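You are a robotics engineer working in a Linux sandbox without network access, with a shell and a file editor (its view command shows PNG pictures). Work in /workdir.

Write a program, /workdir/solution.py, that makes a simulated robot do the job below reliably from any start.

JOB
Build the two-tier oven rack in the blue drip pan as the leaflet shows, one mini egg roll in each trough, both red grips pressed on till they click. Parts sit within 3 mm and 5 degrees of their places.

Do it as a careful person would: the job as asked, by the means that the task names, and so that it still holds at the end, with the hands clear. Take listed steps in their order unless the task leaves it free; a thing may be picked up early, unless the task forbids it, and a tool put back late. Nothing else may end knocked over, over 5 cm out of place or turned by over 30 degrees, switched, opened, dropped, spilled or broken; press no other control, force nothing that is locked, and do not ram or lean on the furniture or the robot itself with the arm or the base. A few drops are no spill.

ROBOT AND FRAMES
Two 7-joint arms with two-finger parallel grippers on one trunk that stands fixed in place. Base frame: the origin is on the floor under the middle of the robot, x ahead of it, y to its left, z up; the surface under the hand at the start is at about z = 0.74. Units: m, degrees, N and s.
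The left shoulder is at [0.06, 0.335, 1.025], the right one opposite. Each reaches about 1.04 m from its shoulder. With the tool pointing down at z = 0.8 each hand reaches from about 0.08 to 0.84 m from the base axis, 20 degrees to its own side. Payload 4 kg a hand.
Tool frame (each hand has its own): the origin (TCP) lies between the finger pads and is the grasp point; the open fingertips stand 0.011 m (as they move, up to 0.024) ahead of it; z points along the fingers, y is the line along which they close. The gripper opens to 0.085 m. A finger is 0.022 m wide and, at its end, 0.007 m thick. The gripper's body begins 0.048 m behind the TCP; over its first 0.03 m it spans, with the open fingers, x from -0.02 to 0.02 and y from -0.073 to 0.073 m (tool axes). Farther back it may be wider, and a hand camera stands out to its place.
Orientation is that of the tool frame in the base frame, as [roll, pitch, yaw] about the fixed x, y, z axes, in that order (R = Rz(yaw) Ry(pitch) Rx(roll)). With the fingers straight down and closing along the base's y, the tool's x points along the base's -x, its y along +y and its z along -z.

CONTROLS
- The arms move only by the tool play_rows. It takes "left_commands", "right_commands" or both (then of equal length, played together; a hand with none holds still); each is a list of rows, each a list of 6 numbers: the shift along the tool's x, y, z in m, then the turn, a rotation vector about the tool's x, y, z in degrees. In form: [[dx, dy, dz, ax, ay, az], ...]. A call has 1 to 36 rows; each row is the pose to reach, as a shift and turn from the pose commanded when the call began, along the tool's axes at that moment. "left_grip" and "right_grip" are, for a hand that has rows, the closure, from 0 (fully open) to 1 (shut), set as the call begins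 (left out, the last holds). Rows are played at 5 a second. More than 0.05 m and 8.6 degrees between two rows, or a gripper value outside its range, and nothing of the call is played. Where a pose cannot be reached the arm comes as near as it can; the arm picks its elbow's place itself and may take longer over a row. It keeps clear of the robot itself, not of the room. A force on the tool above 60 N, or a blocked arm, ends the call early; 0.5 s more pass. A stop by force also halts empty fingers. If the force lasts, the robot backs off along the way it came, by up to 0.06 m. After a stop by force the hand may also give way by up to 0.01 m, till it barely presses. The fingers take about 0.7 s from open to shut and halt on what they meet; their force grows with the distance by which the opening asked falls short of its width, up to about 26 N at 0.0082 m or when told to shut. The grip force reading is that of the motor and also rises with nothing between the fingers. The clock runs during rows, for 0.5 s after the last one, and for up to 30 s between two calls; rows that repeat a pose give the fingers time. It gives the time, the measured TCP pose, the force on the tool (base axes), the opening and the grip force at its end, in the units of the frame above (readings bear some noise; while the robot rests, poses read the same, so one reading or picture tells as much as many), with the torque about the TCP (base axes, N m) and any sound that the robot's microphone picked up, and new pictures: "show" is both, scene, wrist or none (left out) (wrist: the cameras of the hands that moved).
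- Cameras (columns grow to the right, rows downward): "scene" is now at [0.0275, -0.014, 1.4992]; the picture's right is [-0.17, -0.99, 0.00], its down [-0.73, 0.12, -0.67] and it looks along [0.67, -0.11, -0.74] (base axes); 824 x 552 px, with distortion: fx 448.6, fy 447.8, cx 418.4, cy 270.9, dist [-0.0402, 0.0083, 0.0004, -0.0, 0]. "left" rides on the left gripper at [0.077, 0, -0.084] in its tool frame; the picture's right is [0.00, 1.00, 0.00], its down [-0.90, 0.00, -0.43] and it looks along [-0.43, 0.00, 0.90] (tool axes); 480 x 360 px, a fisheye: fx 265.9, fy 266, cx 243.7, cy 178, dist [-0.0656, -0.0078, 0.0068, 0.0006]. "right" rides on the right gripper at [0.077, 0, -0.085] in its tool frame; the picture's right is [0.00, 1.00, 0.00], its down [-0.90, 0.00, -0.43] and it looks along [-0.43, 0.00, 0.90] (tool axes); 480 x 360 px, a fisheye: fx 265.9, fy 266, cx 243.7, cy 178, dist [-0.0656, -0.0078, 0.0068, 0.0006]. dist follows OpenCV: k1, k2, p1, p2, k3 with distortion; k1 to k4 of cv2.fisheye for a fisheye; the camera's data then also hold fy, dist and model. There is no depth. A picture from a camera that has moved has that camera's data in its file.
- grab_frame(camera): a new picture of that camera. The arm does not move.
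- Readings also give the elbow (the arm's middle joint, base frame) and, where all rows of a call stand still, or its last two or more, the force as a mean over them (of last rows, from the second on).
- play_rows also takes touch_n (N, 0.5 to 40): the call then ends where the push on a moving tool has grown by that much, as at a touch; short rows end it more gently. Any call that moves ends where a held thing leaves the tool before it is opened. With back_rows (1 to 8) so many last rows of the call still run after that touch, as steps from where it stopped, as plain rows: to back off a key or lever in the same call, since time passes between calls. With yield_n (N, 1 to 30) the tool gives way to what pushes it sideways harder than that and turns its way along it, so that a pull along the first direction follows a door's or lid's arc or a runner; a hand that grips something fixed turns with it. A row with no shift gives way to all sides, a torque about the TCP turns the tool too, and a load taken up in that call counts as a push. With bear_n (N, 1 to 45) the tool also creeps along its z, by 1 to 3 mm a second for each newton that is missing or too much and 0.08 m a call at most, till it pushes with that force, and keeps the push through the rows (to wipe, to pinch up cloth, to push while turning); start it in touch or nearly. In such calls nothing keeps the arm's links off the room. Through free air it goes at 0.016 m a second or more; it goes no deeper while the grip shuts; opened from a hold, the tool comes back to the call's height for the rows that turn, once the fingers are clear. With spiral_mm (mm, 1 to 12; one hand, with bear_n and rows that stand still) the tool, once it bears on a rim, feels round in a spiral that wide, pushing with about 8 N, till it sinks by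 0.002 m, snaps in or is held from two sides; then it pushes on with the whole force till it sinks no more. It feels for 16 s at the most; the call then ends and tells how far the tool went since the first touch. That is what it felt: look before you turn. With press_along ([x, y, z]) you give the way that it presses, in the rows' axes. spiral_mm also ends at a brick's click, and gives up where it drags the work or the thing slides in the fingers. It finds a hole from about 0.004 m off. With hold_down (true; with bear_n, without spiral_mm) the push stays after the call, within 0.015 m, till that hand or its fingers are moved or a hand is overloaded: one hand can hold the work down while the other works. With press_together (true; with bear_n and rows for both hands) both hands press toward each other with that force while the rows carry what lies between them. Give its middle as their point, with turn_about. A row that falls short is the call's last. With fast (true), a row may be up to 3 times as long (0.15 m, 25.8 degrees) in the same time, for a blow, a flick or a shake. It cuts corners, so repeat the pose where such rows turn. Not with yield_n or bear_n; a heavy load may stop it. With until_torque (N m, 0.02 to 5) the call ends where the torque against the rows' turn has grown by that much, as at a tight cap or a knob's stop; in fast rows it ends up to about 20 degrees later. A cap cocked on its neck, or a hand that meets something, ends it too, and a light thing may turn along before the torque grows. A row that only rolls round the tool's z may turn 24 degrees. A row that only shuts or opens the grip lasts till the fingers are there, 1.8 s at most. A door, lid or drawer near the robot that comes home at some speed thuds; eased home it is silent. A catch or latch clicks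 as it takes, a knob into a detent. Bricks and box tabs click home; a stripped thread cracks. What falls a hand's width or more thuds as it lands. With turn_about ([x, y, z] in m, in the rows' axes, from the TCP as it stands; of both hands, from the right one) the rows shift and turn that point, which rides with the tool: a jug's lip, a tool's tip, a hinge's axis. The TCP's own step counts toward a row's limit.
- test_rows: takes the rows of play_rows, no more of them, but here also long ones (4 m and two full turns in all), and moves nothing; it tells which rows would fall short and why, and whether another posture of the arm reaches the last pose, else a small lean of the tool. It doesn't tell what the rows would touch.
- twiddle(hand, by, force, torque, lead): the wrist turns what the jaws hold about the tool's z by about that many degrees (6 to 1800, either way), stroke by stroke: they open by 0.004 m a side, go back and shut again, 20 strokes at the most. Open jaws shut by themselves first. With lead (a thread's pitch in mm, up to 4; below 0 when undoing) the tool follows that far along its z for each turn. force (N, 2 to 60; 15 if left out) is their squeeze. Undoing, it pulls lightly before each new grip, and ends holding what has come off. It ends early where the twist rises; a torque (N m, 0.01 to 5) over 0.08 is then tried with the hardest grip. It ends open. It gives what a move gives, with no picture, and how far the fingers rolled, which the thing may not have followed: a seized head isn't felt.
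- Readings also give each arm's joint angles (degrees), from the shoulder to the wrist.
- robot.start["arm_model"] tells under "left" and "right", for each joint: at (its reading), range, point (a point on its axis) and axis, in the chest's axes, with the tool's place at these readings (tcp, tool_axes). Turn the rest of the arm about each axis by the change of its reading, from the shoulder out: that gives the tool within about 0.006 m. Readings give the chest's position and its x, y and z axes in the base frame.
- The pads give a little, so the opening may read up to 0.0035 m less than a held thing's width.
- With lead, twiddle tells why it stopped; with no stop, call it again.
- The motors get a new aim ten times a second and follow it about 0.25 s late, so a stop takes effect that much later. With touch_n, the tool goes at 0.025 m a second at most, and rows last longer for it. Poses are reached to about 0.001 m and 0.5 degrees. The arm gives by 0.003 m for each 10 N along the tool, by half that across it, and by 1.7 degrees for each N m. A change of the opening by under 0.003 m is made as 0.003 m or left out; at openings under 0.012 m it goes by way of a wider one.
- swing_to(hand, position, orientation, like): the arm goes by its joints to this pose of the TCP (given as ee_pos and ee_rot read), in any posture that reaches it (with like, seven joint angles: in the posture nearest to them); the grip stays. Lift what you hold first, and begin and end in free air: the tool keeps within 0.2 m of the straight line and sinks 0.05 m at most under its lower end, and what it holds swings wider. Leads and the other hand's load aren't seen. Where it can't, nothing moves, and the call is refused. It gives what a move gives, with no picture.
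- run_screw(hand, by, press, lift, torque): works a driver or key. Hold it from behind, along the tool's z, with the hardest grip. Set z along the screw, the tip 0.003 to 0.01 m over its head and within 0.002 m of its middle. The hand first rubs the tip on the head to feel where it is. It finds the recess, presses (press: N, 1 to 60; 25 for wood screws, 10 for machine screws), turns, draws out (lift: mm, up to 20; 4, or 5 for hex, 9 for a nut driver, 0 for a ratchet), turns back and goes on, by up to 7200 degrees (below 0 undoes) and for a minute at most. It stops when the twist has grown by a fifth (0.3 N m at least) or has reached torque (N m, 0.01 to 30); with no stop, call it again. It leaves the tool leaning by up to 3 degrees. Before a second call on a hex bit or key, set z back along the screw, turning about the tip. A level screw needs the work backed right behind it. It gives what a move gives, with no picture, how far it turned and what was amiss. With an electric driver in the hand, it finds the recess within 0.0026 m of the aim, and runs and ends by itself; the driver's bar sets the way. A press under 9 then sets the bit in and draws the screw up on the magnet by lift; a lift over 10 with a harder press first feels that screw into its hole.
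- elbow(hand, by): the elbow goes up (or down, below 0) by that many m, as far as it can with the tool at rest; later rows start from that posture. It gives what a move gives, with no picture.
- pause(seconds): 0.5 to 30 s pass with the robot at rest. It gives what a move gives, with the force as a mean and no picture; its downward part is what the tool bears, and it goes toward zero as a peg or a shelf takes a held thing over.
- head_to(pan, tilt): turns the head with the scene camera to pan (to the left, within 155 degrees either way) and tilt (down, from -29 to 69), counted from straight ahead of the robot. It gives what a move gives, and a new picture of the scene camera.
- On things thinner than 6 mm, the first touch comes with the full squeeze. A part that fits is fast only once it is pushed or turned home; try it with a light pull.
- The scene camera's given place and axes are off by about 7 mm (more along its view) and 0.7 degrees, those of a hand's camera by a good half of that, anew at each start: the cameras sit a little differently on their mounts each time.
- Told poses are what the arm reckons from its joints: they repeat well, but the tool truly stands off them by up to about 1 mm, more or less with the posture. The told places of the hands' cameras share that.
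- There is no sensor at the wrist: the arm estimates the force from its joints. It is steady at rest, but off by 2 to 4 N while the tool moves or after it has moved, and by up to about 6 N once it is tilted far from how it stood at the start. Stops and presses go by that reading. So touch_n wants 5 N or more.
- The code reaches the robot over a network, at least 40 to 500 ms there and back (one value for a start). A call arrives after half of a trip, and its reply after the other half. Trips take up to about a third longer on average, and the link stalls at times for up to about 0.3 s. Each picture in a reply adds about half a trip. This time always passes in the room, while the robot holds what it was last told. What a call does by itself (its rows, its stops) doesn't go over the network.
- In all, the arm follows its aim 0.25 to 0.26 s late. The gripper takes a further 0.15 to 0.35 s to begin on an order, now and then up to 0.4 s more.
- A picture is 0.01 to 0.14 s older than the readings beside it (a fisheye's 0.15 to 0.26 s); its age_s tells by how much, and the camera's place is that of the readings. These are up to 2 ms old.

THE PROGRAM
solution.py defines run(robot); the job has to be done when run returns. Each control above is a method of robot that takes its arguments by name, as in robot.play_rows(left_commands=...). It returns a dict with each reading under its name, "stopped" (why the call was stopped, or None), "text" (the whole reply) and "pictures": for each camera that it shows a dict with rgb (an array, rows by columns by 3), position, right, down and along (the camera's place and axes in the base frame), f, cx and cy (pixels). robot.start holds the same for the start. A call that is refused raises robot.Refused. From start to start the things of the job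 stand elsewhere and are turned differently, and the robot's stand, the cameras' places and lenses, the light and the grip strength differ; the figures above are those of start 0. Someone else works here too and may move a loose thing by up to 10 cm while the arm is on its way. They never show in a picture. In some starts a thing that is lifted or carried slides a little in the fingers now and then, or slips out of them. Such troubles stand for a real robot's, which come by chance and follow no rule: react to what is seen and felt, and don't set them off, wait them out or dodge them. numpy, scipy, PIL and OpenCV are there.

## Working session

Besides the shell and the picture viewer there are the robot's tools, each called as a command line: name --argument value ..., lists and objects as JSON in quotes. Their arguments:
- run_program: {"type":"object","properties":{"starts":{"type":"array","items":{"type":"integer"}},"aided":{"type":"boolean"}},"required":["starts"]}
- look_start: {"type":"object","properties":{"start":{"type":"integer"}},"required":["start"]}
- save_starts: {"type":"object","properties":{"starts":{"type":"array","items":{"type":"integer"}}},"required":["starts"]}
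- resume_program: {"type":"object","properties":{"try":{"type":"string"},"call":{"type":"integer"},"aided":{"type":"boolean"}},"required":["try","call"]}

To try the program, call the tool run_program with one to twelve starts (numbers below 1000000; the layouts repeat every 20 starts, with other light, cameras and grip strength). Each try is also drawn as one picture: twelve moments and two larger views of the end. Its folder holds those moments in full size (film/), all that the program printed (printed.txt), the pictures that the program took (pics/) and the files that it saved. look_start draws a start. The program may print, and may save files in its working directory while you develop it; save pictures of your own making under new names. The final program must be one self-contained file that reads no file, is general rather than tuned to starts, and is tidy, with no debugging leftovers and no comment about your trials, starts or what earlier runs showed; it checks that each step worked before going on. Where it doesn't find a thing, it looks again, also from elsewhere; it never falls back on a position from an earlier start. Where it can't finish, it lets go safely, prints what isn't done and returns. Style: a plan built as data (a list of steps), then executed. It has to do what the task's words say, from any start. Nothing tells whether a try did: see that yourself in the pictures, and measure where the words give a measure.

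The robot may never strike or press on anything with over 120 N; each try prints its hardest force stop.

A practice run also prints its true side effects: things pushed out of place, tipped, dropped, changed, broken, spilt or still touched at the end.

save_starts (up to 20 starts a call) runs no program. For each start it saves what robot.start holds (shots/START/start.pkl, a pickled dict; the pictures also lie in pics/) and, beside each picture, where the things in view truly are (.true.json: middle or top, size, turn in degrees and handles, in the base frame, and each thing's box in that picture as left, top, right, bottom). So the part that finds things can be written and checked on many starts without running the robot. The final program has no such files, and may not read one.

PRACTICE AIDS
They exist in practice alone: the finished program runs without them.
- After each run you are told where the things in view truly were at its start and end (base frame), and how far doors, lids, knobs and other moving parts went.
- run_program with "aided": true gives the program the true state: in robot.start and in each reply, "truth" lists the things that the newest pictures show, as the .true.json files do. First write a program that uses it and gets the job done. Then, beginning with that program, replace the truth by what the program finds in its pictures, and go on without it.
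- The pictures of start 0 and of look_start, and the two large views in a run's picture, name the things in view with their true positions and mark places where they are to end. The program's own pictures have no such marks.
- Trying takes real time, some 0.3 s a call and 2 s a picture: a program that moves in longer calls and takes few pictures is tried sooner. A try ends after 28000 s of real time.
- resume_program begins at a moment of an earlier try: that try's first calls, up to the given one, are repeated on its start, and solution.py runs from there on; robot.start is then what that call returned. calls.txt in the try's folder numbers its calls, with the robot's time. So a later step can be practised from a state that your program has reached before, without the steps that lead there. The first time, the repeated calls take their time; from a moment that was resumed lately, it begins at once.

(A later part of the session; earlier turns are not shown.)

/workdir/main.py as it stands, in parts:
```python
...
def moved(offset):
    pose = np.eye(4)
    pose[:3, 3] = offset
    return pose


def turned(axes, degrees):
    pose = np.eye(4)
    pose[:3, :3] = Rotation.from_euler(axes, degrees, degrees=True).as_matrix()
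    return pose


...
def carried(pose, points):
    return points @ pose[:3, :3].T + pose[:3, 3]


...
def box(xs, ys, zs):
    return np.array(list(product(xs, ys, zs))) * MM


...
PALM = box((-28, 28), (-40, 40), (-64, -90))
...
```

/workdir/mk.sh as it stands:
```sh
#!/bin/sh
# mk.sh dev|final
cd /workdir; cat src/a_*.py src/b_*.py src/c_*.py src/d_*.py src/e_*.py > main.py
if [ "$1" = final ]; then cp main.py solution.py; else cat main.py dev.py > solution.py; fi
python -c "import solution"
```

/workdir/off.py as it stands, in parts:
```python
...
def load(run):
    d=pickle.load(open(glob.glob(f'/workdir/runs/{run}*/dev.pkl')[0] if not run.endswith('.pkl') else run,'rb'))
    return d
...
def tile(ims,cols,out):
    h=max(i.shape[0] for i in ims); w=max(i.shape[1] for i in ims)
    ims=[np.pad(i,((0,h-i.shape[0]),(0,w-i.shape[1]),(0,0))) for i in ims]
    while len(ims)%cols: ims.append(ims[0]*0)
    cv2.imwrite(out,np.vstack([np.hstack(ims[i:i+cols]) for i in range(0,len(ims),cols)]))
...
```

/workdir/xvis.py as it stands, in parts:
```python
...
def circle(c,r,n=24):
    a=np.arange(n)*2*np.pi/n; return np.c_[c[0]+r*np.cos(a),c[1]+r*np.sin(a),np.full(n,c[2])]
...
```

```bash
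cd /workdir; cat src/e_job.py; cat dev.py; cat off.py; cat py.sh
```

```text
# ---------------------------------------------------------------- what the robot knows of the table

def obstacle(xs, ys, zs, rounding=0.001):
    return Shape('obstacle', 0, None, [box(xs, ys, zs)], [], rounding=rounding)


LEAFLET = obstacle((0, 200), (-330, 330), (0, 310))
TRUNK = obstacle((-200, 130), (-200, 200), (0, 1700), 0.05)
SUPPORTS = {ROLL: obstacle((-72, 72), (-38, 38), (-17, -5)), LEG: obstacle((-25, 25), (-25, 25), (-43, -23), 0.008)}

SURVEYS = [[(-0.1, 0.3, -90), (-0.1, 0.1, -90), (-0.12, -0.1, -90), (-0.03, -0.3, -90), (-0.15, -0.15, -180),
            (-0.1, 0.2, -180)],
           [(-0.05, 0.38, -210), (-0.2, 0.05, -150), (0, 0, -180), (-0.2, -0.35, -150), (0.1, -0.33, -150)]
           ]                             # from the pan's middle, and heading
CALIBRATION = [(-60, 15, 0.3), (-60, -10, 0.19), (-150, 30, 0.2), (-150, -20, 0.24), (-240, -10, 0.19),
               (-240, 15, 0.3)]          # heading, lean and distance


def lying(shift, turn):
    """The slack of a part whose height and level are set by what it rests on."""
    return np.array([shift, shift, 0, 0, 0, turn])


def convincing(found):
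    return found.share > 0.6 and found.witnesses > 0


class Bench:
    """The parts as last seen, and the moves and looks that keep clear of them."""

    def __init__(self, robot):
        self.arm = Arm(robot)
        self.parts, self.fixtures = [], [Part(TRUNK, np.eye(4))]
        self.held = self.in_hand = None
        self.middle = np.array([0.58, -0.18, TABLE])

    def one(self, shape):
        return next(part for part in self.parts if part.shape is shape)

    def loose(self, shape):
        return [part for part in self.parts if part.shape is shape and not part.built]

    def others(self, *skipped):
        return [part for part in self.parts + self.fixtures if part not in (self.held, *skipped)]

    def bulk(self, gap):
        """Points that stand for the hand and its load, in the tool's frame."""
        load = [carried(self.in_hand, blocks(self.held.shape)[2])] if self.held else []
        return np.vstack([hand_points(round(gap, 3)), *load])

    def travel(self, tool, gap=None):
        """Goes up, across and down to this pose, as low as is clear, and round the front if need be."""
        start, end = self.arm.stance, stance_of(tool)
        points, others = self.bulk(max(self.arm.gap, gap or 0)), self.others()
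        best, lowest = (np.inf, None), max(start[2], end[2])
        for height, detour in product(lowest + np.arange(0, 0.2, 0.015), (0, 1)):
            cost = 15 * (height - lowest) + 0.4 * detour
            if cost > best[0]:
                continue
            across = [np.r_[stance[:2], height, stance[3:]] for stance in (start, end)]
            if detour:
                across[1:1] = [np.r_[self.middle[0] - 0.03, stance[1:]] for stance in across]
            tools = [tool_at(stance) for stance in stances_between([across[0], *across], 0.025)]
            cost += sum(crowding(carried(t, points), others, 0.016) + (strain(t) > 100) for t in tools)
            best = min(best, (cost, across), key=itemgetter(0))
        self.arm.follow([*best[1], end], **({'right_grip': closure(gap)} if gap else {}))
        self.arm.settle(tool)

    def look(self):
        view = self.arm.look()
        if self.held:
            self.held.pose = view.tool @ self.in_hand
        return view

    def look_at(self, point, distance, heading, lean=15):
        """Looks at a point from about this side, as far as reach and room allow."""
        def tool_for(angles):
            turn = tool_at([0, 0, 0, *angles, 0])
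            return moved(point - carried(turn, CAMERA + distance * SIGHT)) @ turn

        def cost(angles):
            tool = tool_for(angles)
            return (((angles[0] - heading) / 40) ** 2 + ((angles[1] - lean) / 25) ** 2 + strain(tool)
                    + crowding(carried(tool, self.bulk(self.arm.gap)), self.others(), 0.02))

        self.travel(tool_for(min(product(range(-300, 1, 15), range(-30, 41, 10)), key=cost)))
        return self.look()

    def covers(self, part, pose):
        return [other for other in self.parts if other is not part
                and other.place[2] > pose[2, 3] - 0.002 and norm(other.place - pose[:3, 3]) < 0.25]

    def seen(self, part, view, slack):
        """Corrects the part's pose from the view, if it shows there."""
        found = match([view], part.shape, part.pose, slack, self.covers(part, part.pose))
        if convincing(found):
            part.pose = found.pose
        return convincing(found)

    def relocate(self, part, view, slack):
        """Corrects the part's pose from the view; where it doesn't show, looks for it anew."""
        if self.seen(part, view, slack):
            return
        if not self.seen(part, self.look_at(part.place, 0.24, self.arm.stance[3]), slack):
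            self.survey([part.shape])
            raise Trouble(f'the {part.shape.name} was not where it had been')
        self.travel(view.tool)

    def search(self, shape, views):
        """Puts the loose parts of this shape that the views show in place of those known so far."""
        self.parts = [part for part in self.parts if part.shape is not shape or part.built]
        finds = []
        for rest in shape.rests:
            for pose in likely_poses(views, shape, raised(rest, TABLE), 3 * shape.count + 2):
                found = match(views, shape, pose, lying(0.01, 10))
                if found.share > 0.7 and found.witnesses > 1:
                    finds.append(found)
        for found in sorted(finds, key=lambda found: -found.share):
            part = Part(shape, facing(found.pose, X if shape is ROLL else -Y))
            if self.missing(shape) and not any(overlap(part, other) for other in self.parts):
                self.parts.append(part)

    def missing(self, shape):
        return shape.count - sum(part.shape is shape for part in self.parts)

    def survey(self, shapes):
        """Looks the whole table over for these shapes, and once more from elsewhere if some are missing."""
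        views = []
        for spots in SURVEYS:
            views += [self.look_at(self.middle + (x, y, 0), 0.36, heading) for x, y, heading in spots]
            self.arm.lens.gains = wood_gains(views)
            for shape in shapes:
                self.search(shape, views)
            if not any(map(self.missing, shapes)):
                return
        unseen = [shape.name for shape in shapes if not self.loose(shape)]
        if unseen:
            raise Trouble('found no ' + ' and no '.join(unseen))

    def calibrate(self):
        """Learns the camera's true place on the hand from views round the lower rack."""
        rack = self.one(LOWER)
        views = [self.look_at(rack.place + 0.02 * Z, distance, heading, lean)
                 for heading, lean, distance in CALIBRATION]
        found = match(views, LOWER, rack.pose, np.array([0.01, 0.01, 0, 0, 0, 5]), spans=(14, 10, 8, 6, 4, 3, 2, 2))
        if found.share < 0.8:
            raise Trouble('the views of the lower rack do not agree')
        self.arm.lens.mount = self.arm.lens.mount @ found.lens_offset
        self.arm.lens.slack = np.zeros(6)
        rack.pose = found.pose


def overlap(part, other):
    middle = carried(part.pose, np.vstack(part.shape.solid)).mean(axis=0, keepdims=True)
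    return norm(part.place - other.place) < 0.02 or crowding(middle, [other], 0.012) > 0.1


def facing(pose, direction):
    """Of a part's two like ends, the pose with its x axis toward direction."""
    return pose if pose[:3, 0] @ direction >= 0 else turned_about(pose, 180)


def turned_about(pose, yaw):
    return moved(pose[:3, 3]) @ turned('z', yaw) @ moved(-pose[:3, 3]) @ pose


def wood_gains(views):
    """Colour gains that bring the table top to the colour WOOD."""
    r, g, b = np.vstack([view.picture['rgb'][~view.blind] for view in views]).T.astype(float)
    wood = (r > g) & (g > 1.15 * b) & (r > 1.6 * b) & (r > 60)
    return WOOD / np.median([r[wood], g[wood], b[wood]], axis=1)


# ---------------------------------------------------------------- handling

@dataclass
class Move:
    """A grasp (the tool in the part's frame) and where it takes the part."""
    cost: float
    hold: Hold
    grasp: np.ndarray
    goal: np.ndarray


def grasps(pose, holds):
    """Every way to come at a part lying so from above: its hold and the tool's pose in the part's frame."""
    for hold, sign in product(holds, (1, -1)):
        y = sign * pose[:3, :3] @ hold.axis
        if abs(y[2]) < 0.37:
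            z = (y[2] * y - Z) / np.sqrt(1 - y[2] ** 2)
            frame = moved(hold.point)
            frame[:3, :3] = pose[:3, :3].T @ np.c_[np.cross(y, z), y, z]
            for lean in range(-50, 51, 5):
                yield hold, backed(frame @ turned('y', lean), fingertip(hold.width) - hold.depth)


def awkwardness(tool, shape, hold, others):
    """What it costs to have the hand at this pose, and just short of it."""
    if tool[2, 2] > -0.6:
        return np.inf
    cost = (np.degrees(np.arccos(-tool[2, 2].clip(-1, 1))) / 35) ** 2 + (tool[2, 1] / 0.25) ** 2
    cost += max(strain(tool), strain(backed(tool, shape.standoff)), strain(raised(tool, 0.09)))
    return cost if cost > 100 else cost + crowding(carried(tool, hand_points(hold.opening)), others, 0.01)


def above_floor(grasp, hold, shape, pose):
    """The grasp, drawn back till the fingertips clear what the part stands on at this pose."""
    reach = hold.opening / 2 + 0.007
    tips = np.array(list(product((-0.011, 0.011), (-reach, reach), (fingertip(hold.width),))))
    tool = pose @ grasp
    short = Part(shape, pose).bottom + 0.002 - carried(tool, tips)[:, 2].min()
    return backed(grasp, max(0, short) / max(-tool[2, 2], 0.5))


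@dataclass
class Step:
    words: str
    shape: Shape
    base: Shape
    offset: tuple            # where the part belongs in the base's frame, in mm


@dataclass
class Fit:
    """How a shape goes home."""
    yaws: tuple              # the turns on its base that are all right
    entry: float             # how far above its place it first meets the base
    hover: float             # how far above its place it waits for a last look
    within: tuple            # how near its place it has to be seen afterward, in m and degrees


FITS = {LOWER: Fit((0, 180), 0.015, 0.07, (0.0015, 1.2)),
        ROLL: Fit((90,), 0.012, 0.06, (0.0025, 4)),
        LEG: Fit(tuple(range(0, 360, 10)), 0.014, 0.045, (0.003, 5)),
        UPPER: Fit((0, 180), 0.014, 0.04, (0.003, 2)),
        GRIP: Fit((0, 180), 0.016, 0.04, (0.003, 5))}
DITHER = [(0, 0), (0, 0), (1.5, 0), (-1.5, 0), (0, 1.5), (0, -1.5), (2, 2), (-2, -2), (2, -2), (-2, 2)]
IN_HAND_SLACK = np.array([0.003, 0.0003, 0.003, 0.3, 4, 0.3])


class Builder(Bench):
    def best_move(self, part, pose, goals, holds, skipped=()):
        """The least awkward grasp that takes the part from pose to one of the goals."""
        shape, others = part.shape, self.others(part, *skipped)
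        beside = [other for other in others if other.shape is not SUPPORTS.get(shape)]
        starts = []
        for hold, grasp in grasps(pose, holds):
            if (goals[0] @ grasp)[2, 2] < -0.6 or (goals[-1] @ grasp)[2, 2] < -0.6:
                grasp = above_floor(grasp, hold, shape, pose)
                starts.append((awkwardness(pose @ grasp, shape, hold, beside), hold, grasp))
        best = Move(np.inf, None, None, None)
        for cost, hold, grasp in sorted(starts, key=itemgetter(0)):
            if cost >= min(best.cost, 100):
                break
            for goal in goals:
                total = cost + awkwardness(goal @ grasp, shape, hold, others)
                if total < best.cost:
                    best = Move(total, hold, above_floor(grasp, hold, shape, goal), goal)
        return best

    def take(self, part, move):
        """Has a last look at the part, grasps it and lifts it clear."""
        shape, hold = part.shape, move.hold
        if move.cost > 100:
            raise Trouble(f'the {shape.name} is out of reach')
        self.travel(backed(part.pose @ move.grasp, shape.standoff), hold.opening)
        self.relocate(part, self.look(), lying(0.006, 0 if shape is LEG else 5))
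        tool = part.pose @ move.grasp
        self.arm.settle(backed(tool, 0.04))
        if self.arm.touch(tool, force=9, stride=0.005) and apart(self.arm.tool, tool)[0] > 0.003:
            self.arm.glide(backed(tool, shape.standoff))
            raise Trouble(f'the fingers met something on their way to the {shape.name}')
        self.arm.open_to(hold.shut_to)
        if not self.holding(hold):
            self.let_go(hold.opening, shape.standoff)
            raise Trouble(f'the fingers did not close on the {shape.name}')
        off = (inv(self.arm.tool) @ tool)[:3, 3] * (1, 0, 1)
        self.held, self.hold, self.origin = part, hold, part.pose
        self.in_hand = moved(off) @ inv(move.grasp)
        self.arm.glide(raised(self.arm.aim, 0.035), stride=0.007)

    def holding(self, hold):
        return abs(self.arm.gap - hold.width + 0.001) < 0.004

    def let_go(self, gap, distance):
        if self.held:
            self.held.pose = self.arm.tool @ self.in_hand
        self.held = None
        self.arm.open_to(gap)
        self.arm.settle(backed(self.arm.tool, distance))

    def check_load(self, view):
        """Makes sure that the part is still held, and corrects its pose in the hand."""
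        part = self.held
        if not self.holding(self.hold):
            raise Trouble(f'the {part.shape.name} has slipped out of the hand')
        if part.shape not in (LEG, ROLL):
            found = match([view], part.shape, part.pose, IN_HAND_SLACK,
                          pivot=view.tool @ moved((fingertip(self.hold.width) - 0.008) * Z))
            if convincing(found):
                part.pose, self.in_hand = found.pose, inv(view.tool) @ found.pose

    def tool_for(self, goal):
        return goal @ inv(self.in_hand)

    def short_of(self, goal):
        return (self.arm.tool @ self.in_hand)[2, 3] - goal[2, 3]

    def lower(self, goal, entry, force):
        """Lowers the part on to its place till it touches; tells how far above the place it stopped."""
        tool = self.tool_for(goal)
        self.arm.settle(raised(tool, entry + 0.007))
        for _ in range(2):
            self.arm.touch(raised(tool, -0.003), force=force)
            if self.short_of(goal) < 0.003:
                break
        return self.short_of(goal)

    def lay(self, goal, entry):
        tool = self.tool_for(goal)
        self.arm.settle(raised(tool, entry + 0.015), stride=0.015)
        self.arm.touch(raised(tool, 0.001), force=6, stride=0.004)
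        return self.short_of(goal) < 0.005

    def rest(self, goal, entry):
        return self.lower(goal, entry, 7) < 0.003

    def plug(self, goal, entry):
        if self.lower(goal, entry, 8) > 0.007:
            self.arm.bear(8, 3, spiral_mm=6)
        return self.short_of(goal) < 0.007
< truncated lines 332-374 >
...0.0048 * X
        for _ in range(2):
            normal = grip.pose[:3, 2]
            heading = np.degrees(np.arctan2(normal[1], normal[0])) if abs(normal[2]) < 0.5 else EASY_HEADING
            view = self.look_at(grip.place, 0.17, EASY_HEADING + near_angle(2 * (heading - EASY_HEADING), 0) / 2, -15)
            self.relocate(grip, view, lying(0.006, 5))
            toward = (view.camera[:3, 3] - grip.place) @ grip.pose[:3, 2] / norm(view.camera[:3, 3] - grip.place)
            if abs(toward) > 0.3:
                if toward > 0:
                    grip.pose = grip.pose @ turned('y', 180)
                red = view.picture['rgb'][..., 0].astype(np.float32)
                level = [np.median(sample(red, view.pixels(carried(inv(view.camera) @ grip.pose, points))[None]))
                         for points in (slot, beside, beside * (-1, 1, 1))]
                if level[0] > 0.75 * min(level[1:]):
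                    grip.pose = grip.pose @ turned('y', 180)
                return
        raise Trouble('the slot of the grip cannot be seen')

    def stand_up(self, grip):
        """Turns the grip over, a quarter turn at a time, till it stands on its slot on the free table."""
        self.find_slot(grip)
        while grip.pose[2, 2] < 0.9:
            flat = abs(grip.pose[2, 0]) > 0.9
            rests = [GRIP.rests[1]] if flat else [GRIP.rests[0], GRIP.rests[0] @ turned('z', 180)]
            goals = [pose for rest in rests for pose in self.stage_poses(rest)]
            move = self.best_move(grip, grip.pose, goals, GRIP.holds[1:])
            if move.cost > 5.5:
                as_it_lies = moved([*-grip.place[:2], -TABLE]) @ grip.pose
                ready = min(self.stage_poses(as_it_lies),
                            key=lambda pose: self.best_move(grip, pose, [move.goal] if move.hold else goals,
                                                            GRIP.holds[1:]).cost)
                if apart(ready, grip.pose)[0] > 0.02 or apart(ready, grip.pose)[1] > 20:
                    move = self.best_move(grip, grip.pose, [ready], GRIP.holds)
            self.take(grip, move)
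            self.set_down(move.goal)

    def prepare(self):
        """Finds the parts and learns the camera."""
        self.arm.park_left(np.array([0.35, 0.5]))
        self.parts, self.fixtures = [], self.fixtures[:1]
        self.survey([PAN, LOWER])
        pan = self.one(PAN)
        self.middle = pan.place.copy()
        self.fixtures.append(Part(LEAFLET, moved(self.middle + 0.11 * X) @ turned('y', 25)))
        self.calibrate()
        self.relocate(pan, self.look_at(pan.place, 0.24, -90), lying(0.01, 5))
        self.survey([UPPER, ROLL, GRIP, LEG])
        self.fixtures += [Part(SUPPORTS[part.shape], part.pose) for part in self.parts if part.shape in SUPPORTS]
        lower, upper = (self.one(shape).place[:2] for shape in (LOWER, UPPER))
        self.stage = [lower + share * (upper - lower) for share in (0.15, 0.4, 0.65)]

    def build(self, step):
        """Takes one part to its place and makes sure that it sits there."""
        shape, fit, base = step.shape, FITS[step.shape], self.one(step.base)
        if not self.loose(shape):
            self.survey([shape])
        part = max(self.loose(shape), key=lambda part: norm(part.place - SHOULDER) + (norm(part.place - base.place) < 0.11))
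        if shape is GRIP:
            self.stand_up(part)
        places = [moved(np.array(step.offset) * MM) @ turned('z', yaw) for yaw in fit.yaws]
        move = self.best_move(part, part.pose, [base.pose @ place for place in places],
                              shape.holds[:1] if shape is GRIP else shape.holds, [self.one(PAN)])
        self.take(part, move)
        local = inv(base.pose) @ move.goal
        self.seat(base, local)
        self.let_go(self.hold.width + 0.006, shape.standoff)
        part.pose = base.pose @ local
        view = self.look()
        self.relocate(base, view, lying(0.002, 1))
        shown = self.seen(part, view, lying(0.003, 0 if shape is LEG else 3))
        distance, angle = apart(part.pose, base.pose @ local)
        if distance > fit.within[0] or angle > fit.within[1]:
            raise Trouble(f'the {shape.name} sits {distance / MM:.1f} mm and {angle:.1f} degrees off its place')
        if shape in (LOWER, UPPER):
            part.pose = facing(part.pose, base.pose[:3, 0])
        part.built = True


SHAPES = [PAN, LOWER, UPPER, ROLL, LEG, GRIP]
PLAN = [
    Step('lower rack into the pan', LOWER, PAN, (0, 0, 4)),
    *[Step(f'egg roll into the lower trough at {x} mm', ROLL, LOWER, (x, 0, 25)) for x in (-66, -22, 22, 66)],
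    *[Step(f'leg into the socket at {x}, {y} mm', LEG, LOWER, (x, y, 49)) for x, y in SOCKETS],
    Step('upper rack on to the legs', UPPER, LOWER, (0, 0, 72)),
    *[Step(f'red grip on to the tab at {x} mm', GRIP, UPPER, (x, 0, 42)) for x in (-100, 100)],
    *[Step(f'egg roll into the upper trough at {x} mm', ROLL, UPPER, (x, 0, 25)) for x in (-66, 66, -22, 22)],
]


def run(robot):
    builder = Builder(robot)
    builder.prepare()
    for step in PLAN:
        for attempt in range(3):
            try:
                builder.build(step)
                print('done:', step.words)
                break
            except Trouble as trouble:
                print(f'{step.words}: {trouble}')
                if builder.held:
                    builder.arm.open_to(builder.hold.shut_to)
                    if builder.holding(builder.hold) and not builder.hold.shut_to:
                        return
                    lost, builder.held = builder.held, None
                    builder.parts.remove(lost)
                    builder.survey([lost.shape])
        else:
            return
    builder.travel(tool_at((0.42, -0.4, 1.0, -150, 0, 0)))


# ================================================================ DEV HARNESS
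import pickle, time, os
np.set_printoptions(suppress=True, linewidth=200, precision=2)
NAMES = {PAN: 'blue drip pan', LOWER: 'black lower rack', UPPER: 'silver upper rack', ROLL: 'mini egg roll', LEG: 'rack leg', GRIP: 'red grip'}
CENTRE = {PAN: .009, LOWER: .023, UPPER: .022}
DEV = dict(n=0, calls=0, truth=[], cases=[], views={}, bench=None, t0=time.process_time())
_print = print
def print(*a):
    with open('log.txt', 'a') as f: _print(f"[{DEV['calls']}]", *a, file=f)
    s = str(a[0])
    if not s.startswith(('   ', 'take', 'search', 'done')) or 'WATCH' in s or (s == '   text' and 'snap' not in str(a) and 'out of reach' not in str(a)): _print(f"[{DEV['calls']}]", *a, flush=True)
def true_of(shape, pose, truth):
    c = carried(pose, np.array([0, 0, CENTRE.get(shape, 0)]))
    L = [t for t in truth if t['name'] == NAMES[shape]]
    if not L: return None
    t = min(L, key=lambda t: norm(t['centre'] - c)); d = (c - t['centre']) * 1e3
    if shape is GRIP and norm(d) > 25: return None
    ax = pose[:3, 1 if shape is GRIP else 0]; yaw = np.degrees(np.arctan2(ax[1], ax[0]))
    if shape is GRIP and t['tilt'] > 45: yaw += 90
    return d, (0 if shape is LEG else near_angle(2 * (yaw - t['yaw']), 0) / 2), t
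def err(shape, pose, truth):
    e = true_of(shape, pose, truth)
    return '-' if e is None else '(%.1f %.1f %.1f|%.1f t%d)' % (*e[0], e[1], e[2]['tilt'])
_play = Arm.play
def play(self, rows, side='right', **o):
    DEV['calls'] += 1
    try: return _play(self, rows, side, **o)
    finally:
        r = self.reading; x = [l[:170] for l in r['text'].split('\n') if not l.startswith(('left_', 'right_', 'chest', 'head pan', 'clock', 'right joints', 'left joints')) and 'as much as was asked' not in l and 'picture' not in l]
        if x: print('   text', x)
        DEV.setdefault('log', []).append((DEV['calls'], o, len(rows), {k: v for k, v in r.items() if k.startswith('right') or k in ('stopped', 'clock')}))
Arm.play = play
def watch(r):
    T = r.get('truth', []); b = DEV['bench']; old = DEV['truth']
    for t in T:
        L = [o for o in old if o['name'] == t['name']]
        if L and min(norm(np.array(o['centre']) - t['centre']) for o in L) > .008 and not (b.held and NAMES[b.held.shape] == t['name']) and not any(norm(carried(p.pose, np.array([0, 0, CENTRE.get(p.shape, 0)])) - t['centre']) < .005 for p in b.parts) and DEV['calls'] > 40: print('   WATCH', t['name'], t['centre'], t['yaw'], t['tilt'])
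    DEV['truth'] = old + T
_look = Arm.look
def look(self):
    v = _look(self); watch(self.reading); v.truth = self.reading.get('truth', []); v.id = DEV['calls']; b = DEV['bench']
    DEV['views'][v.id] = dict(picture={**v.picture, 'rgb': cv2.imencode('.png', v.picture['rgb'][..., ::-1])[1]}, tool=v.tool, gap=v.gap, truth=v.truth,
        parts=[(p.shape.name, p.pose.copy(), p.built, p is b.held) for p in b.parts], in_hand=b.in_hand, mount=self.lens.mount.copy(), gains=self.lens.gains)
    if b.held and v.truth: print('   load', b.held.shape.name, err(b.held.shape, v.tool @ b.in_hand, v.truth), 'gap %.1f F %.1f' % (self.gap * 1e3, self.squeeze))
    return v
Arm.look = look
_match = match
def match(views, shape, pose, slack, covers=(), pivot=None, **k):
    m = _match(views, shape, pose, slack, covers, pivot, **k)
    truth = [t for v in views for t in v.truth]
    DEV['cases'].append(dict(views=[v.id for v in views], shape=shape.name, pose=pose.copy(), slack=slack, covers=[(p.shape.name, p.pose.copy()) for p in covers], pivot=pivot, k=k, out=(m.pose.copy(), m.share, m.witnesses), gains=views[0].lens.gains, mount=views[0].lens.mount.copy(), lslack=views[0].lens.slack))
    if len(views) == 1 or 'spans' in k:
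        print('   fit', shape.name, 'held' if pivot is not None else '', '%.2f/%d' % (m.share, m.witnesses), 'moved %.1f %.1f' % tuple(np.array(apart(pose, m.pose)) * (1e3, 1)), err(shape, m.pose, truth), *([twist_of(m.lens_offset) * [1e3, 1e3, 1e3, 1, 1, 1], 'table %.4f' % m.pose[2, 3]] if 'spans' in k else []))
    e = true_of(shape, m.pose, truth)
    if CHEAT and len(views) == 1 and e is not None and (not convincing(m) or norm(e[0]) > 5):
        e0 = true_of(shape, pose, truth)
        if e0 is not None and norm(e0[0]) < 4:
            print('   CHEAT', shape.name); m.pose = pose; m.share, m.witnesses = 1, 99
    return m
_search = Bench.search
def search(self, shape, views):
    _search(self, shape, views); truth = views[-1].truth + [t for v in views for t in v.truth]; parts = self.loose(shape)
    es = [true_of(shape, p.pose, truth) for p in parts]
    print('search', shape.name, len(parts), 'missing %d' % self.missing(shape), *[err(shape, p.pose, truth) if e else p.place * 1e3 for p, e in zip(parts, es) if e is None or norm(e[0]) > 3])
Bench.search = search
_take = Builder.take
def take(self, part, move):
    if move.hold: print('take', part.shape.name, 'cost %.1f' % move.cost, stance_of(part.pose @ move.grasp), '->', stance_of(move.goal @ move.grasp))
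    _take(self, part, move); print('   took gap %.1f F %.1f' % (self.arm.gap * 1e3, self.arm.squeeze), self.arm.reading['right_joint angles'])
Builder.take = take
_lower = Builder.lower
def lower(self, goal, entry, force):
    r = _lower(self, goal, entry, force); print('   lowered short %.1f' % (r * 1e3), self.arm.reading['right_ft_force'], self.arm.reading['right_joint angles']); return r
Builder.lower = lower
_init = Bench.__init__
def init(self, robot):
    _init(self, robot); DEV['bench'] = self
Bench.__init__ = init
_run = run
CHEAT = True
def run(robot):
    try: _run(robot)
    finally:
        pickle.dump({k: DEV[k] for k in ('cases', 'views', 'log')}, open('dev.pkl', 'wb'))
        print('cpu %.0f' % (time.process_time() - DEV['t0']), 'views', len(DEV['views']))
"""offline helpers on dev.pkl files"""
import sys, pickle, glob, time
sys.path.insert(0,'/workdir')
from main import *
import main
np.set_printoptions(suppress=True, linewidth=200, precision=2)
SH={s.name:s for s in SHAPES}
NAMES = {PAN: 'blue drip pan', LOWER: 'black lower rack', UPPER: 'silver upper rack', ROLL: 'mini egg roll', LEG: 'rack leg', GRIP: 'red grip'}
CENTRE = {PAN: .009, LOWER: .023, UPPER: .022}
def load(run):
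    d=pickle.load(open(glob.glob(f'/workdir/runs/{run}*/dev.pkl')[0] if not run.endswith('.pkl') else run,'rb'))
    return d
def view(d,i,lens=None):
    r=d['views'][i]; p=dict(r['picture']); p['rgb']=cv2.imdecode(p['rgb'],1)[...,::-1].copy()
    v=View(p,r['tool'],r['gap'],lens or Lens(r['mount'].copy(),r['gains'],np.zeros(6))); v.truth=r['truth']; v.id=i; v.rec=r
    return v
def true_of(shape, pose, truth):
    c = carried(pose, np.array([0, 0, CENTRE.get(shape, 0)]))
    L = [t for t in truth if t['name'] == NAMES[shape]]
    if not L: return None
    t = min(L, key=lambda t: norm(t['centre'] - c)); d = (c - t['centre']) * 1e3
    if shape is GRIP and norm(d) > 25: return None
    ax = pose[:3, 1 if shape is GRIP else 0]; yaw = np.degrees(np.arctan2(ax[1], ax[0]))
    if shape is GRIP and t['tilt'] > 45: yaw += 90
    return d, (0 if shape is LEG else near_angle(2 * (yaw - t['yaw']), 0) / 2), t
def err(shape, pose, truth):
    e = true_of(shape, pose, truth)
    return '-' if e is None else '(%.1f %.1f %.1f|%.1f t%d)' % (*e[0], e[1], e[2]['tilt'])
def true_pose(shape,t):
    return moved(np.array(t['centre']) - Z * CENTRE.get(shape, 0)) @ turned('z', t['yaw'])
def draw(v,items,sc=2,crop=None,img=None):
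    im=cv2.resize((v.picture['rgb'] if img is None else img)[...,::-1],None,fx=sc,fy=sc,interpolation=cv2.INTER_CUBIC)
    for shape,pose,col in items:
        _,px,_=v.outline(shape.faces or shape.solid,pose,v.blind)
        for p in px: cv2.circle(im,tuple(np.round((p+.5)*sc-.5).astype(int)),1,col,-1)
    if crop: im=im[crop[1]*sc:crop[3]*sc,crop[0]*sc:crop[2]*sc]
    return im
def tile(ims,cols,out):
    h=max(i.shape[0] for i in ims); w=max(i.shape[1] for i in ims)
    ims=[np.pad(i,((0,h-i.shape[0]),(0,w-i.shape[1]),(0,0))) for i in ims]
    while len(ims)%cols: ims.append(ims[0]*0)
    cv2.imwrite(out,np.vstack([np.hstack(ims[i:i+cols]) for i in range(0,len(ims),cols)]))
def survey_set(run, n=10):
    d=load(run); ids=list(d['views'])[:n]
    lens=Lens(d['views'][ids[0]]['mount'].copy()); vs=[view(d,i,lens) for i in ids]
    lens.gains=wood_gains(vs[:4]); truth=list({(t['name'],tuple(t['centre'])):t for v in vs for t in v.truth}.values())
    p=true_pose(LOWER,[t for t in truth if t['name']==NAMES[LOWER]][0])
    m=match(vs,LOWER,p,np.array([.01,.01,0,0,0,5]),spans=(14,10,8,6,4,3,2,2))
    lens.mount=lens.mount@m.lens_offset; lens.slack=np.zeros(6)
    return vs,truth
def showlog(d,a,b):
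    for n,o,k,r in d['log']:
        if a<=n<=b:
            T=moved(r['right_ee_pos'])@turned('xyz',r['right_ee_rot']); s=stance_of(T)
            print(n,'t%.1f'%r['clock'],k,{x:(round(y,3) if isinstance(y,float) else y) for x,y in o.items() if x!='press_along'},np.round(s[:3]*1e3,1),np.round(s[3:],1),'F',r['right_ft_force'],'gap %.1f %.1f'%(r['right_finger_gap']*1e3,r['right_gripper_force']),(r['stopped'] or '')[:40])
#!/bin/sh
cd /workdir; PYTHONPATH=/workdir:$PYTHONPATH exec python "$@"
```

```bash
cd /workdir; sed -n 325,380p src/e_job.py; cat exp_roll.py; ls runs | tail -30; ls tmp
```

```text
    def rest(self, goal, entry):
        return self.lower(goal, entry, 7) < 0.003

    def plug(self, goal, entry):
        if self.lower(goal, entry, 8) > 0.007:
            self.arm.bear(8, 3, spiral_mm=6)
        return self.short_of(goal) < 0.007

    def click(self, goal, entry):
        self.arm.heard = ''
        if self.lower(goal, entry, 7) > 0.007:
            return False
        for force in (17, 23, 30):
            self.arm.bear(force, 10)
            if 'snap' in self.arm.heard or 'click' in self.arm.heard:
                return True
        return False

    def seat(self, base, local):
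        """Brings the held part to its place on the base, aiming anew after each miss."""
        shape = self.held.shape
        fit = FITS[shape]
        go_home = {ROLL: self.lay, LEG: self.plug, GRIP: self.click}.get(shape, self.rest)
        self.travel(raised(self.tool_for(base.pose @ local), fit.hover))
        for aside in DITHER:
            view = self.look()
            self.check_load(view)
            self.relocate(base, view, lying(0.002, 1))
            goal = base.pose @ moved(np.r_[aside, 0] * MM) @ local
            if go_home(goal, fit.entry):
                return
            self.arm.glide(raised(self.arm.tool, fit.hover - self.short_of(goal)), stride=0.01)
        raise Trouble(f'the {shape.name} does not go into its place')

    def set_down(self, goal):
        self.travel(raised(self.tool_for(goal), 0.03))
        self.lower(goal, 0.005, 6)
        part = self.held
        self.let_go(self.hold.opening, part.shape.standoff)
        part.pose = goal

    def stage_poses(self, rest):
        """Poses on the stretch of table that the two racks have left free."""
        return [moved([*spot, TABLE]) @ turned('z', yaw) @ rest
                for spot, yaw in product(self.stage, range(0, 360, 30))]

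    def find_slot(self, grip):
        """Looks at the faces where the grip's slot may be, and turns its pose round if it is on the far one."""
        slot = np.array([(0, y, -0.014) for y in np.linspace(-0.009, 0.009, 7)])
        beside = slot + 0.0048 * X
        for _ in range(2):
            normal = grip.pose[:3, 2]
            heading = np.degrees(np.arctan2(normal[1], normal[0])) if abs(normal[2]) < 0.5 else EASY_HEADING
            view = self.look_at(grip.place, 0.17, EASY_HEADING + near_angle(2 * (heading - EASY_HEADING), 0) / 2, -15)
            self.relocate(grip, view, lying(0.006, 5))
            toward = (view.camera[:3, 3] - grip.place) @ grip.pose[:3, 2] / norm(view.camera[:3, 3] - grip.place)

def _run(robot):
    b = Builder(robot); arm = b.arm; b.prepare()
    rng = np.random.default_rng(int(robot.start['right_ee_pos'][0] * 1e4)); rec = []
    def truth(v, p): return min([u for u in v.truth if u['name'] == 'mini egg roll'], key=lambda u: norm(np.array(u['centre']) - p))
    for k, part in enumerate(b.loose(ROLL)):
        def at(d, tilt, lean):
            yaw = np.degrees(np.arctan2(part.pose[1, 0], part.pose[0, 0]))
            return backed(tool_at([*part.place, yaw - 180, 0, 0]) @ turned('x', tilt) @ tool_at([0, 0, 0, 0, 0, 0]).T @ turned('y', lean) @ DOWN, fingertip(.026) - d * MM)
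        l0 = next(l for l in (0, 10, 20, 30, 40, 45) if max(strain(at(8, 0, l)), strain(at(-55, 0, l))) < .8 or l == 45)
        for rep in range(6):
            c = dict(asked=[24.9, 24.3][rep % 2], pre=rng.choice([-15, -11, -7, 7, 11, 15]), speed=l0); left = False
            tl = c['pre']; depth = 8 if tl == 0 else 6.5; depth -= l0 / 10
            b.travel(at(-47, tl, l0), .02); v = b.look(); t = truth(v, part.place)
            if not b.seen(part, v, lying(.008, 5)) or any(0 < norm(o.place - part.place) < .04 for o in b.loose(ROLL)): break
            try:
                arm.glide(raised(at(depth, tl, l0), .02), stride=.012, right_grip=closure(c['asked'] * MM)); g0 = arm.gap * 1e3; f0 = arm.reading['right_ft_force'][2]
                T = at(depth, tl, l0)
                arm.glide(T, stride=2 * MM); c.update(gap=arm.gap * 1e3, F=arm.squeeze, fz=round(arm.reading['right_ft_force'][2] - f0, 1), g0=g0)
                b.held, b.in_hand = part, inv(T) @ part.pose; home = part.pose
                arm.glide(raised(T, .04), stride=.012); arm.glide(moved([-.06, 0, .04]) @ T, raised(T, .04))
                u = truth(b.look(), np.array(t['centre']) + [0, 0, .04]); c.update(sag=(np.array(u['centre']) - t['centre'] - [0, 0, .04]) * 1e3, t2=u['tilt'], g2=arm.gap * 1e3, F2=arm.squeeze)
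                arm.glide(raised(T, .001), stride=.01); part.pose = home
            except Trouble as e: left = True; c.update(gap=arm.gap * 1e3, F=arm.squeeze)
            b.held = None
            c.update(k=k, rep=rep, left=left, spin=t['tilt']); rec.append(c)
            arm.open_to(.034); arm.glide(at(-47, tl, l0))
    pickle.dump(rec, open('rec.pkl', 'wb')); print(len(rec))
013_start5
013_start6
014_start1
015_start1
016_start1
017_start0
017_start1
017_start3
018_start1
018_start3
019_start0
019_start1
020_start1
020_start2
021_start0
021_start2
021_start3
021_start4
022_start0
022_start1
022_start3
023_start0
023_start1
024_start0
024_start1
024_start3
025_start0
025_start1
025_start4
025_start5
a.png
b.png
ba1.py
c.png
e1.py
g1.py
hand.py
leaf.py
leaf2.py
m0.png
m1.png
m2.png
m3.png
m4.png
mont.py
ortho.py
t1.py
t2.py
t3.py
t4.py
t5.py
t6.py
t7.py
t8.py
t9.py
t_col.py
t_detect.py
t_shade.py
truth.py
u1.py
u2.py
u3.py
u4.py
u5.py
u6.py
u7.py
u8.py
v1.py
```

View /workdir/start0/pics/000_scene.png

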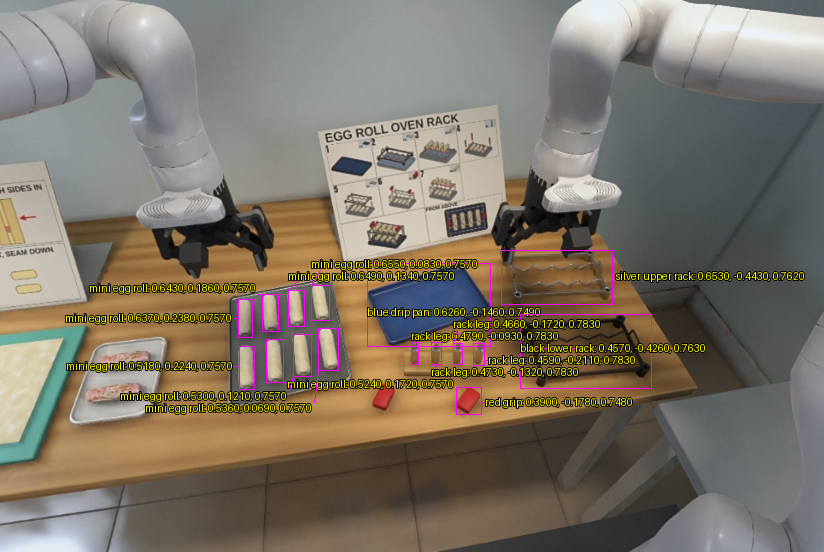

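```bash
cd /workdir; cat tmp/hand.py | head -40; ls shots | head -30; ls shots/0; ls runs/021_start3 runs/021_start3/film; cat start0/pics/000_scene.json
```

```text
import sys; sys.path.insert(0,'/workdir')
from xvis import *
M=mk(np.array([-2.41,-1.9,.88])/1e3,Rot.from_euler('xyz',[.28,-.06,.47],degrees=True).as_matrix())
def hand(gap):
    g=gap/2*1e3; t=tip(gap)*1e3; P=[]
    for s in(1,-1):
        P.append(box([-11,11],[s*g,s*(g+7.5)],[t-38,t]))
        P.append(np.vstack([box([-7,7],[s*(g+6),s*(g+9)],[t-8]),box([-7,7],[s*(g+6),s*(g+15)],[t-30]),box([-7,7],[s*(g+6),s*(g+30)],[t-46])]))
        P.append(np.vstack([box([-19.5,19.5],[s*(g+1),s*(g+14)],[t-38]),box([-19.5,19.5],[s*7,s*22],[-92])]))
        P.append(np.vstack([box([-13.5,13.5],[s*(g+12),s*(g+31)],[t-44]),box([-13.5,13.5],[s*(g+12),s*(g+31)],[t-56]),box([-13.5,13.5],[s*30,s*68],[-78])]))
    P.append(box([-32,32],[-38,38],[-140,-62]))
    return [p/1e3 for p in P]
ims=[]
fs=sorted(glob.glob('runs/004_start0/x_g*.pkl'))
for f in [fs[0],fs[len(fs)//3],fs[2*len(fs)//3],fs[-1]]:
    v=V(f); im=cv2.resize(np.clip(255*(v.rgb[:,:,::-1]/255.)**.6,0,255).astype(np.uint8),None,fx=2,fy=2); T=inv(MOUNT@M)
    for k,p in enumerate(hand(v.gap)):
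        w=np.linspace(0,1,6)[:,None,None,None]; q=(p[:,None]*w+p[None]*(1-w)).reshape(-1,3)
        C=apply(T,q); C=C[C[:,2]>.002]; uv=v.proj(C)
        cv2.polylines(im,[cv2.convexHull(((uv+.5)*2-.5).astype(np.int32))],True,[(0,255,0),(0,0,255),(255,255,0),(255,0,255)][k%4],1)
    ims.append(im[340:]); print(v.gap)
sheet(ims,'tmp/a.png',2)
0
1
10
11
12
13
14
15
16
17
18
19
2
3
4
5
6
7
8
9
pics
start.pkl
runs/021_start3:
calls.txt
dev.pkl
film
film.png
log.txt
pics
printed.txt
solution.py

runs/021_start3/film:
00_0s.png
01_37s.png
02_67s.png
03_93s.png
04_128s.png
05_167s.png
06_211s.png
07_263s.png
08_328s.png
09_407s.png
10_513s.png
11_603s.png
{"position": [0.0275, -0.014, 1.4992], "right": [-0.1652, -0.9863, 0.0], "down": [-0.7283, 0.122, -0.6743], "along": [0.6651, -0.1114, -0.7384], "f": 448.6, "cx": 418.4, "cy": 270.9, "fy": 447.8, "dist": [-0.0402, 0.0083, 0.0004, -0.0, 0], "model": "radial", "age_s": 0.104}
```

```bash
cd /workdir; ./mk.sh dev; cat > tmp/w1.py <<'E'
from off import *
ims=[]
for s in (0,3,7):
    st=pickle.load(open(f'shots/{s}/start.pkl','rb')); p=st['pictures']['scene']
    R=np.array([p['right'],p['down'],p['along']]); K=np.array([[p['f'],0,p['cx']],[0,p['fy'],p['cy']],[0,0,1]])
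    for side in('left','right'):
        T=moved(st[side+'_ee_pos'])@turned('xyz',st[side+'_ee_rot']); sc=4
        im=cv2.resize(p['rgb'][...,::-1],None,fx=sc,fy=sc,interpolation=cv2.INTER_CUBIC)
        def pr(P): return cv2.projectPoints((carried(T,P)-p['position'])@R.T,np.zeros(3),np.zeros(3),K,np.array(p['dist']))[0][:,0]
        for P,c in((box((55,100),(-22,22),(-72,-115)),(0,255,0)),(PALM,(255,0,0)),(box((0,80),(-46,46),(-140,-175)),(0,0,255)),(np.array([[.077,0,-.085],[0,0,0],[0,0,-.309]]),(0,255,255))):
            for q in pr(P): cv2.circle(im,tuple(((q+.5)*sc).astype(int)),3,c,-1)
        c=pr(np.array([[.03,0,-.1]]))[0]*sc; x,y=int(c[0]),int(c[1])
        ims.append(im[max(0,y-260):y+260,max(0,x-300):x+300])
tile(ims,3,'tmp/a.png')
E
./py.sh tmp/w1.py
```

```text
(no output)
```

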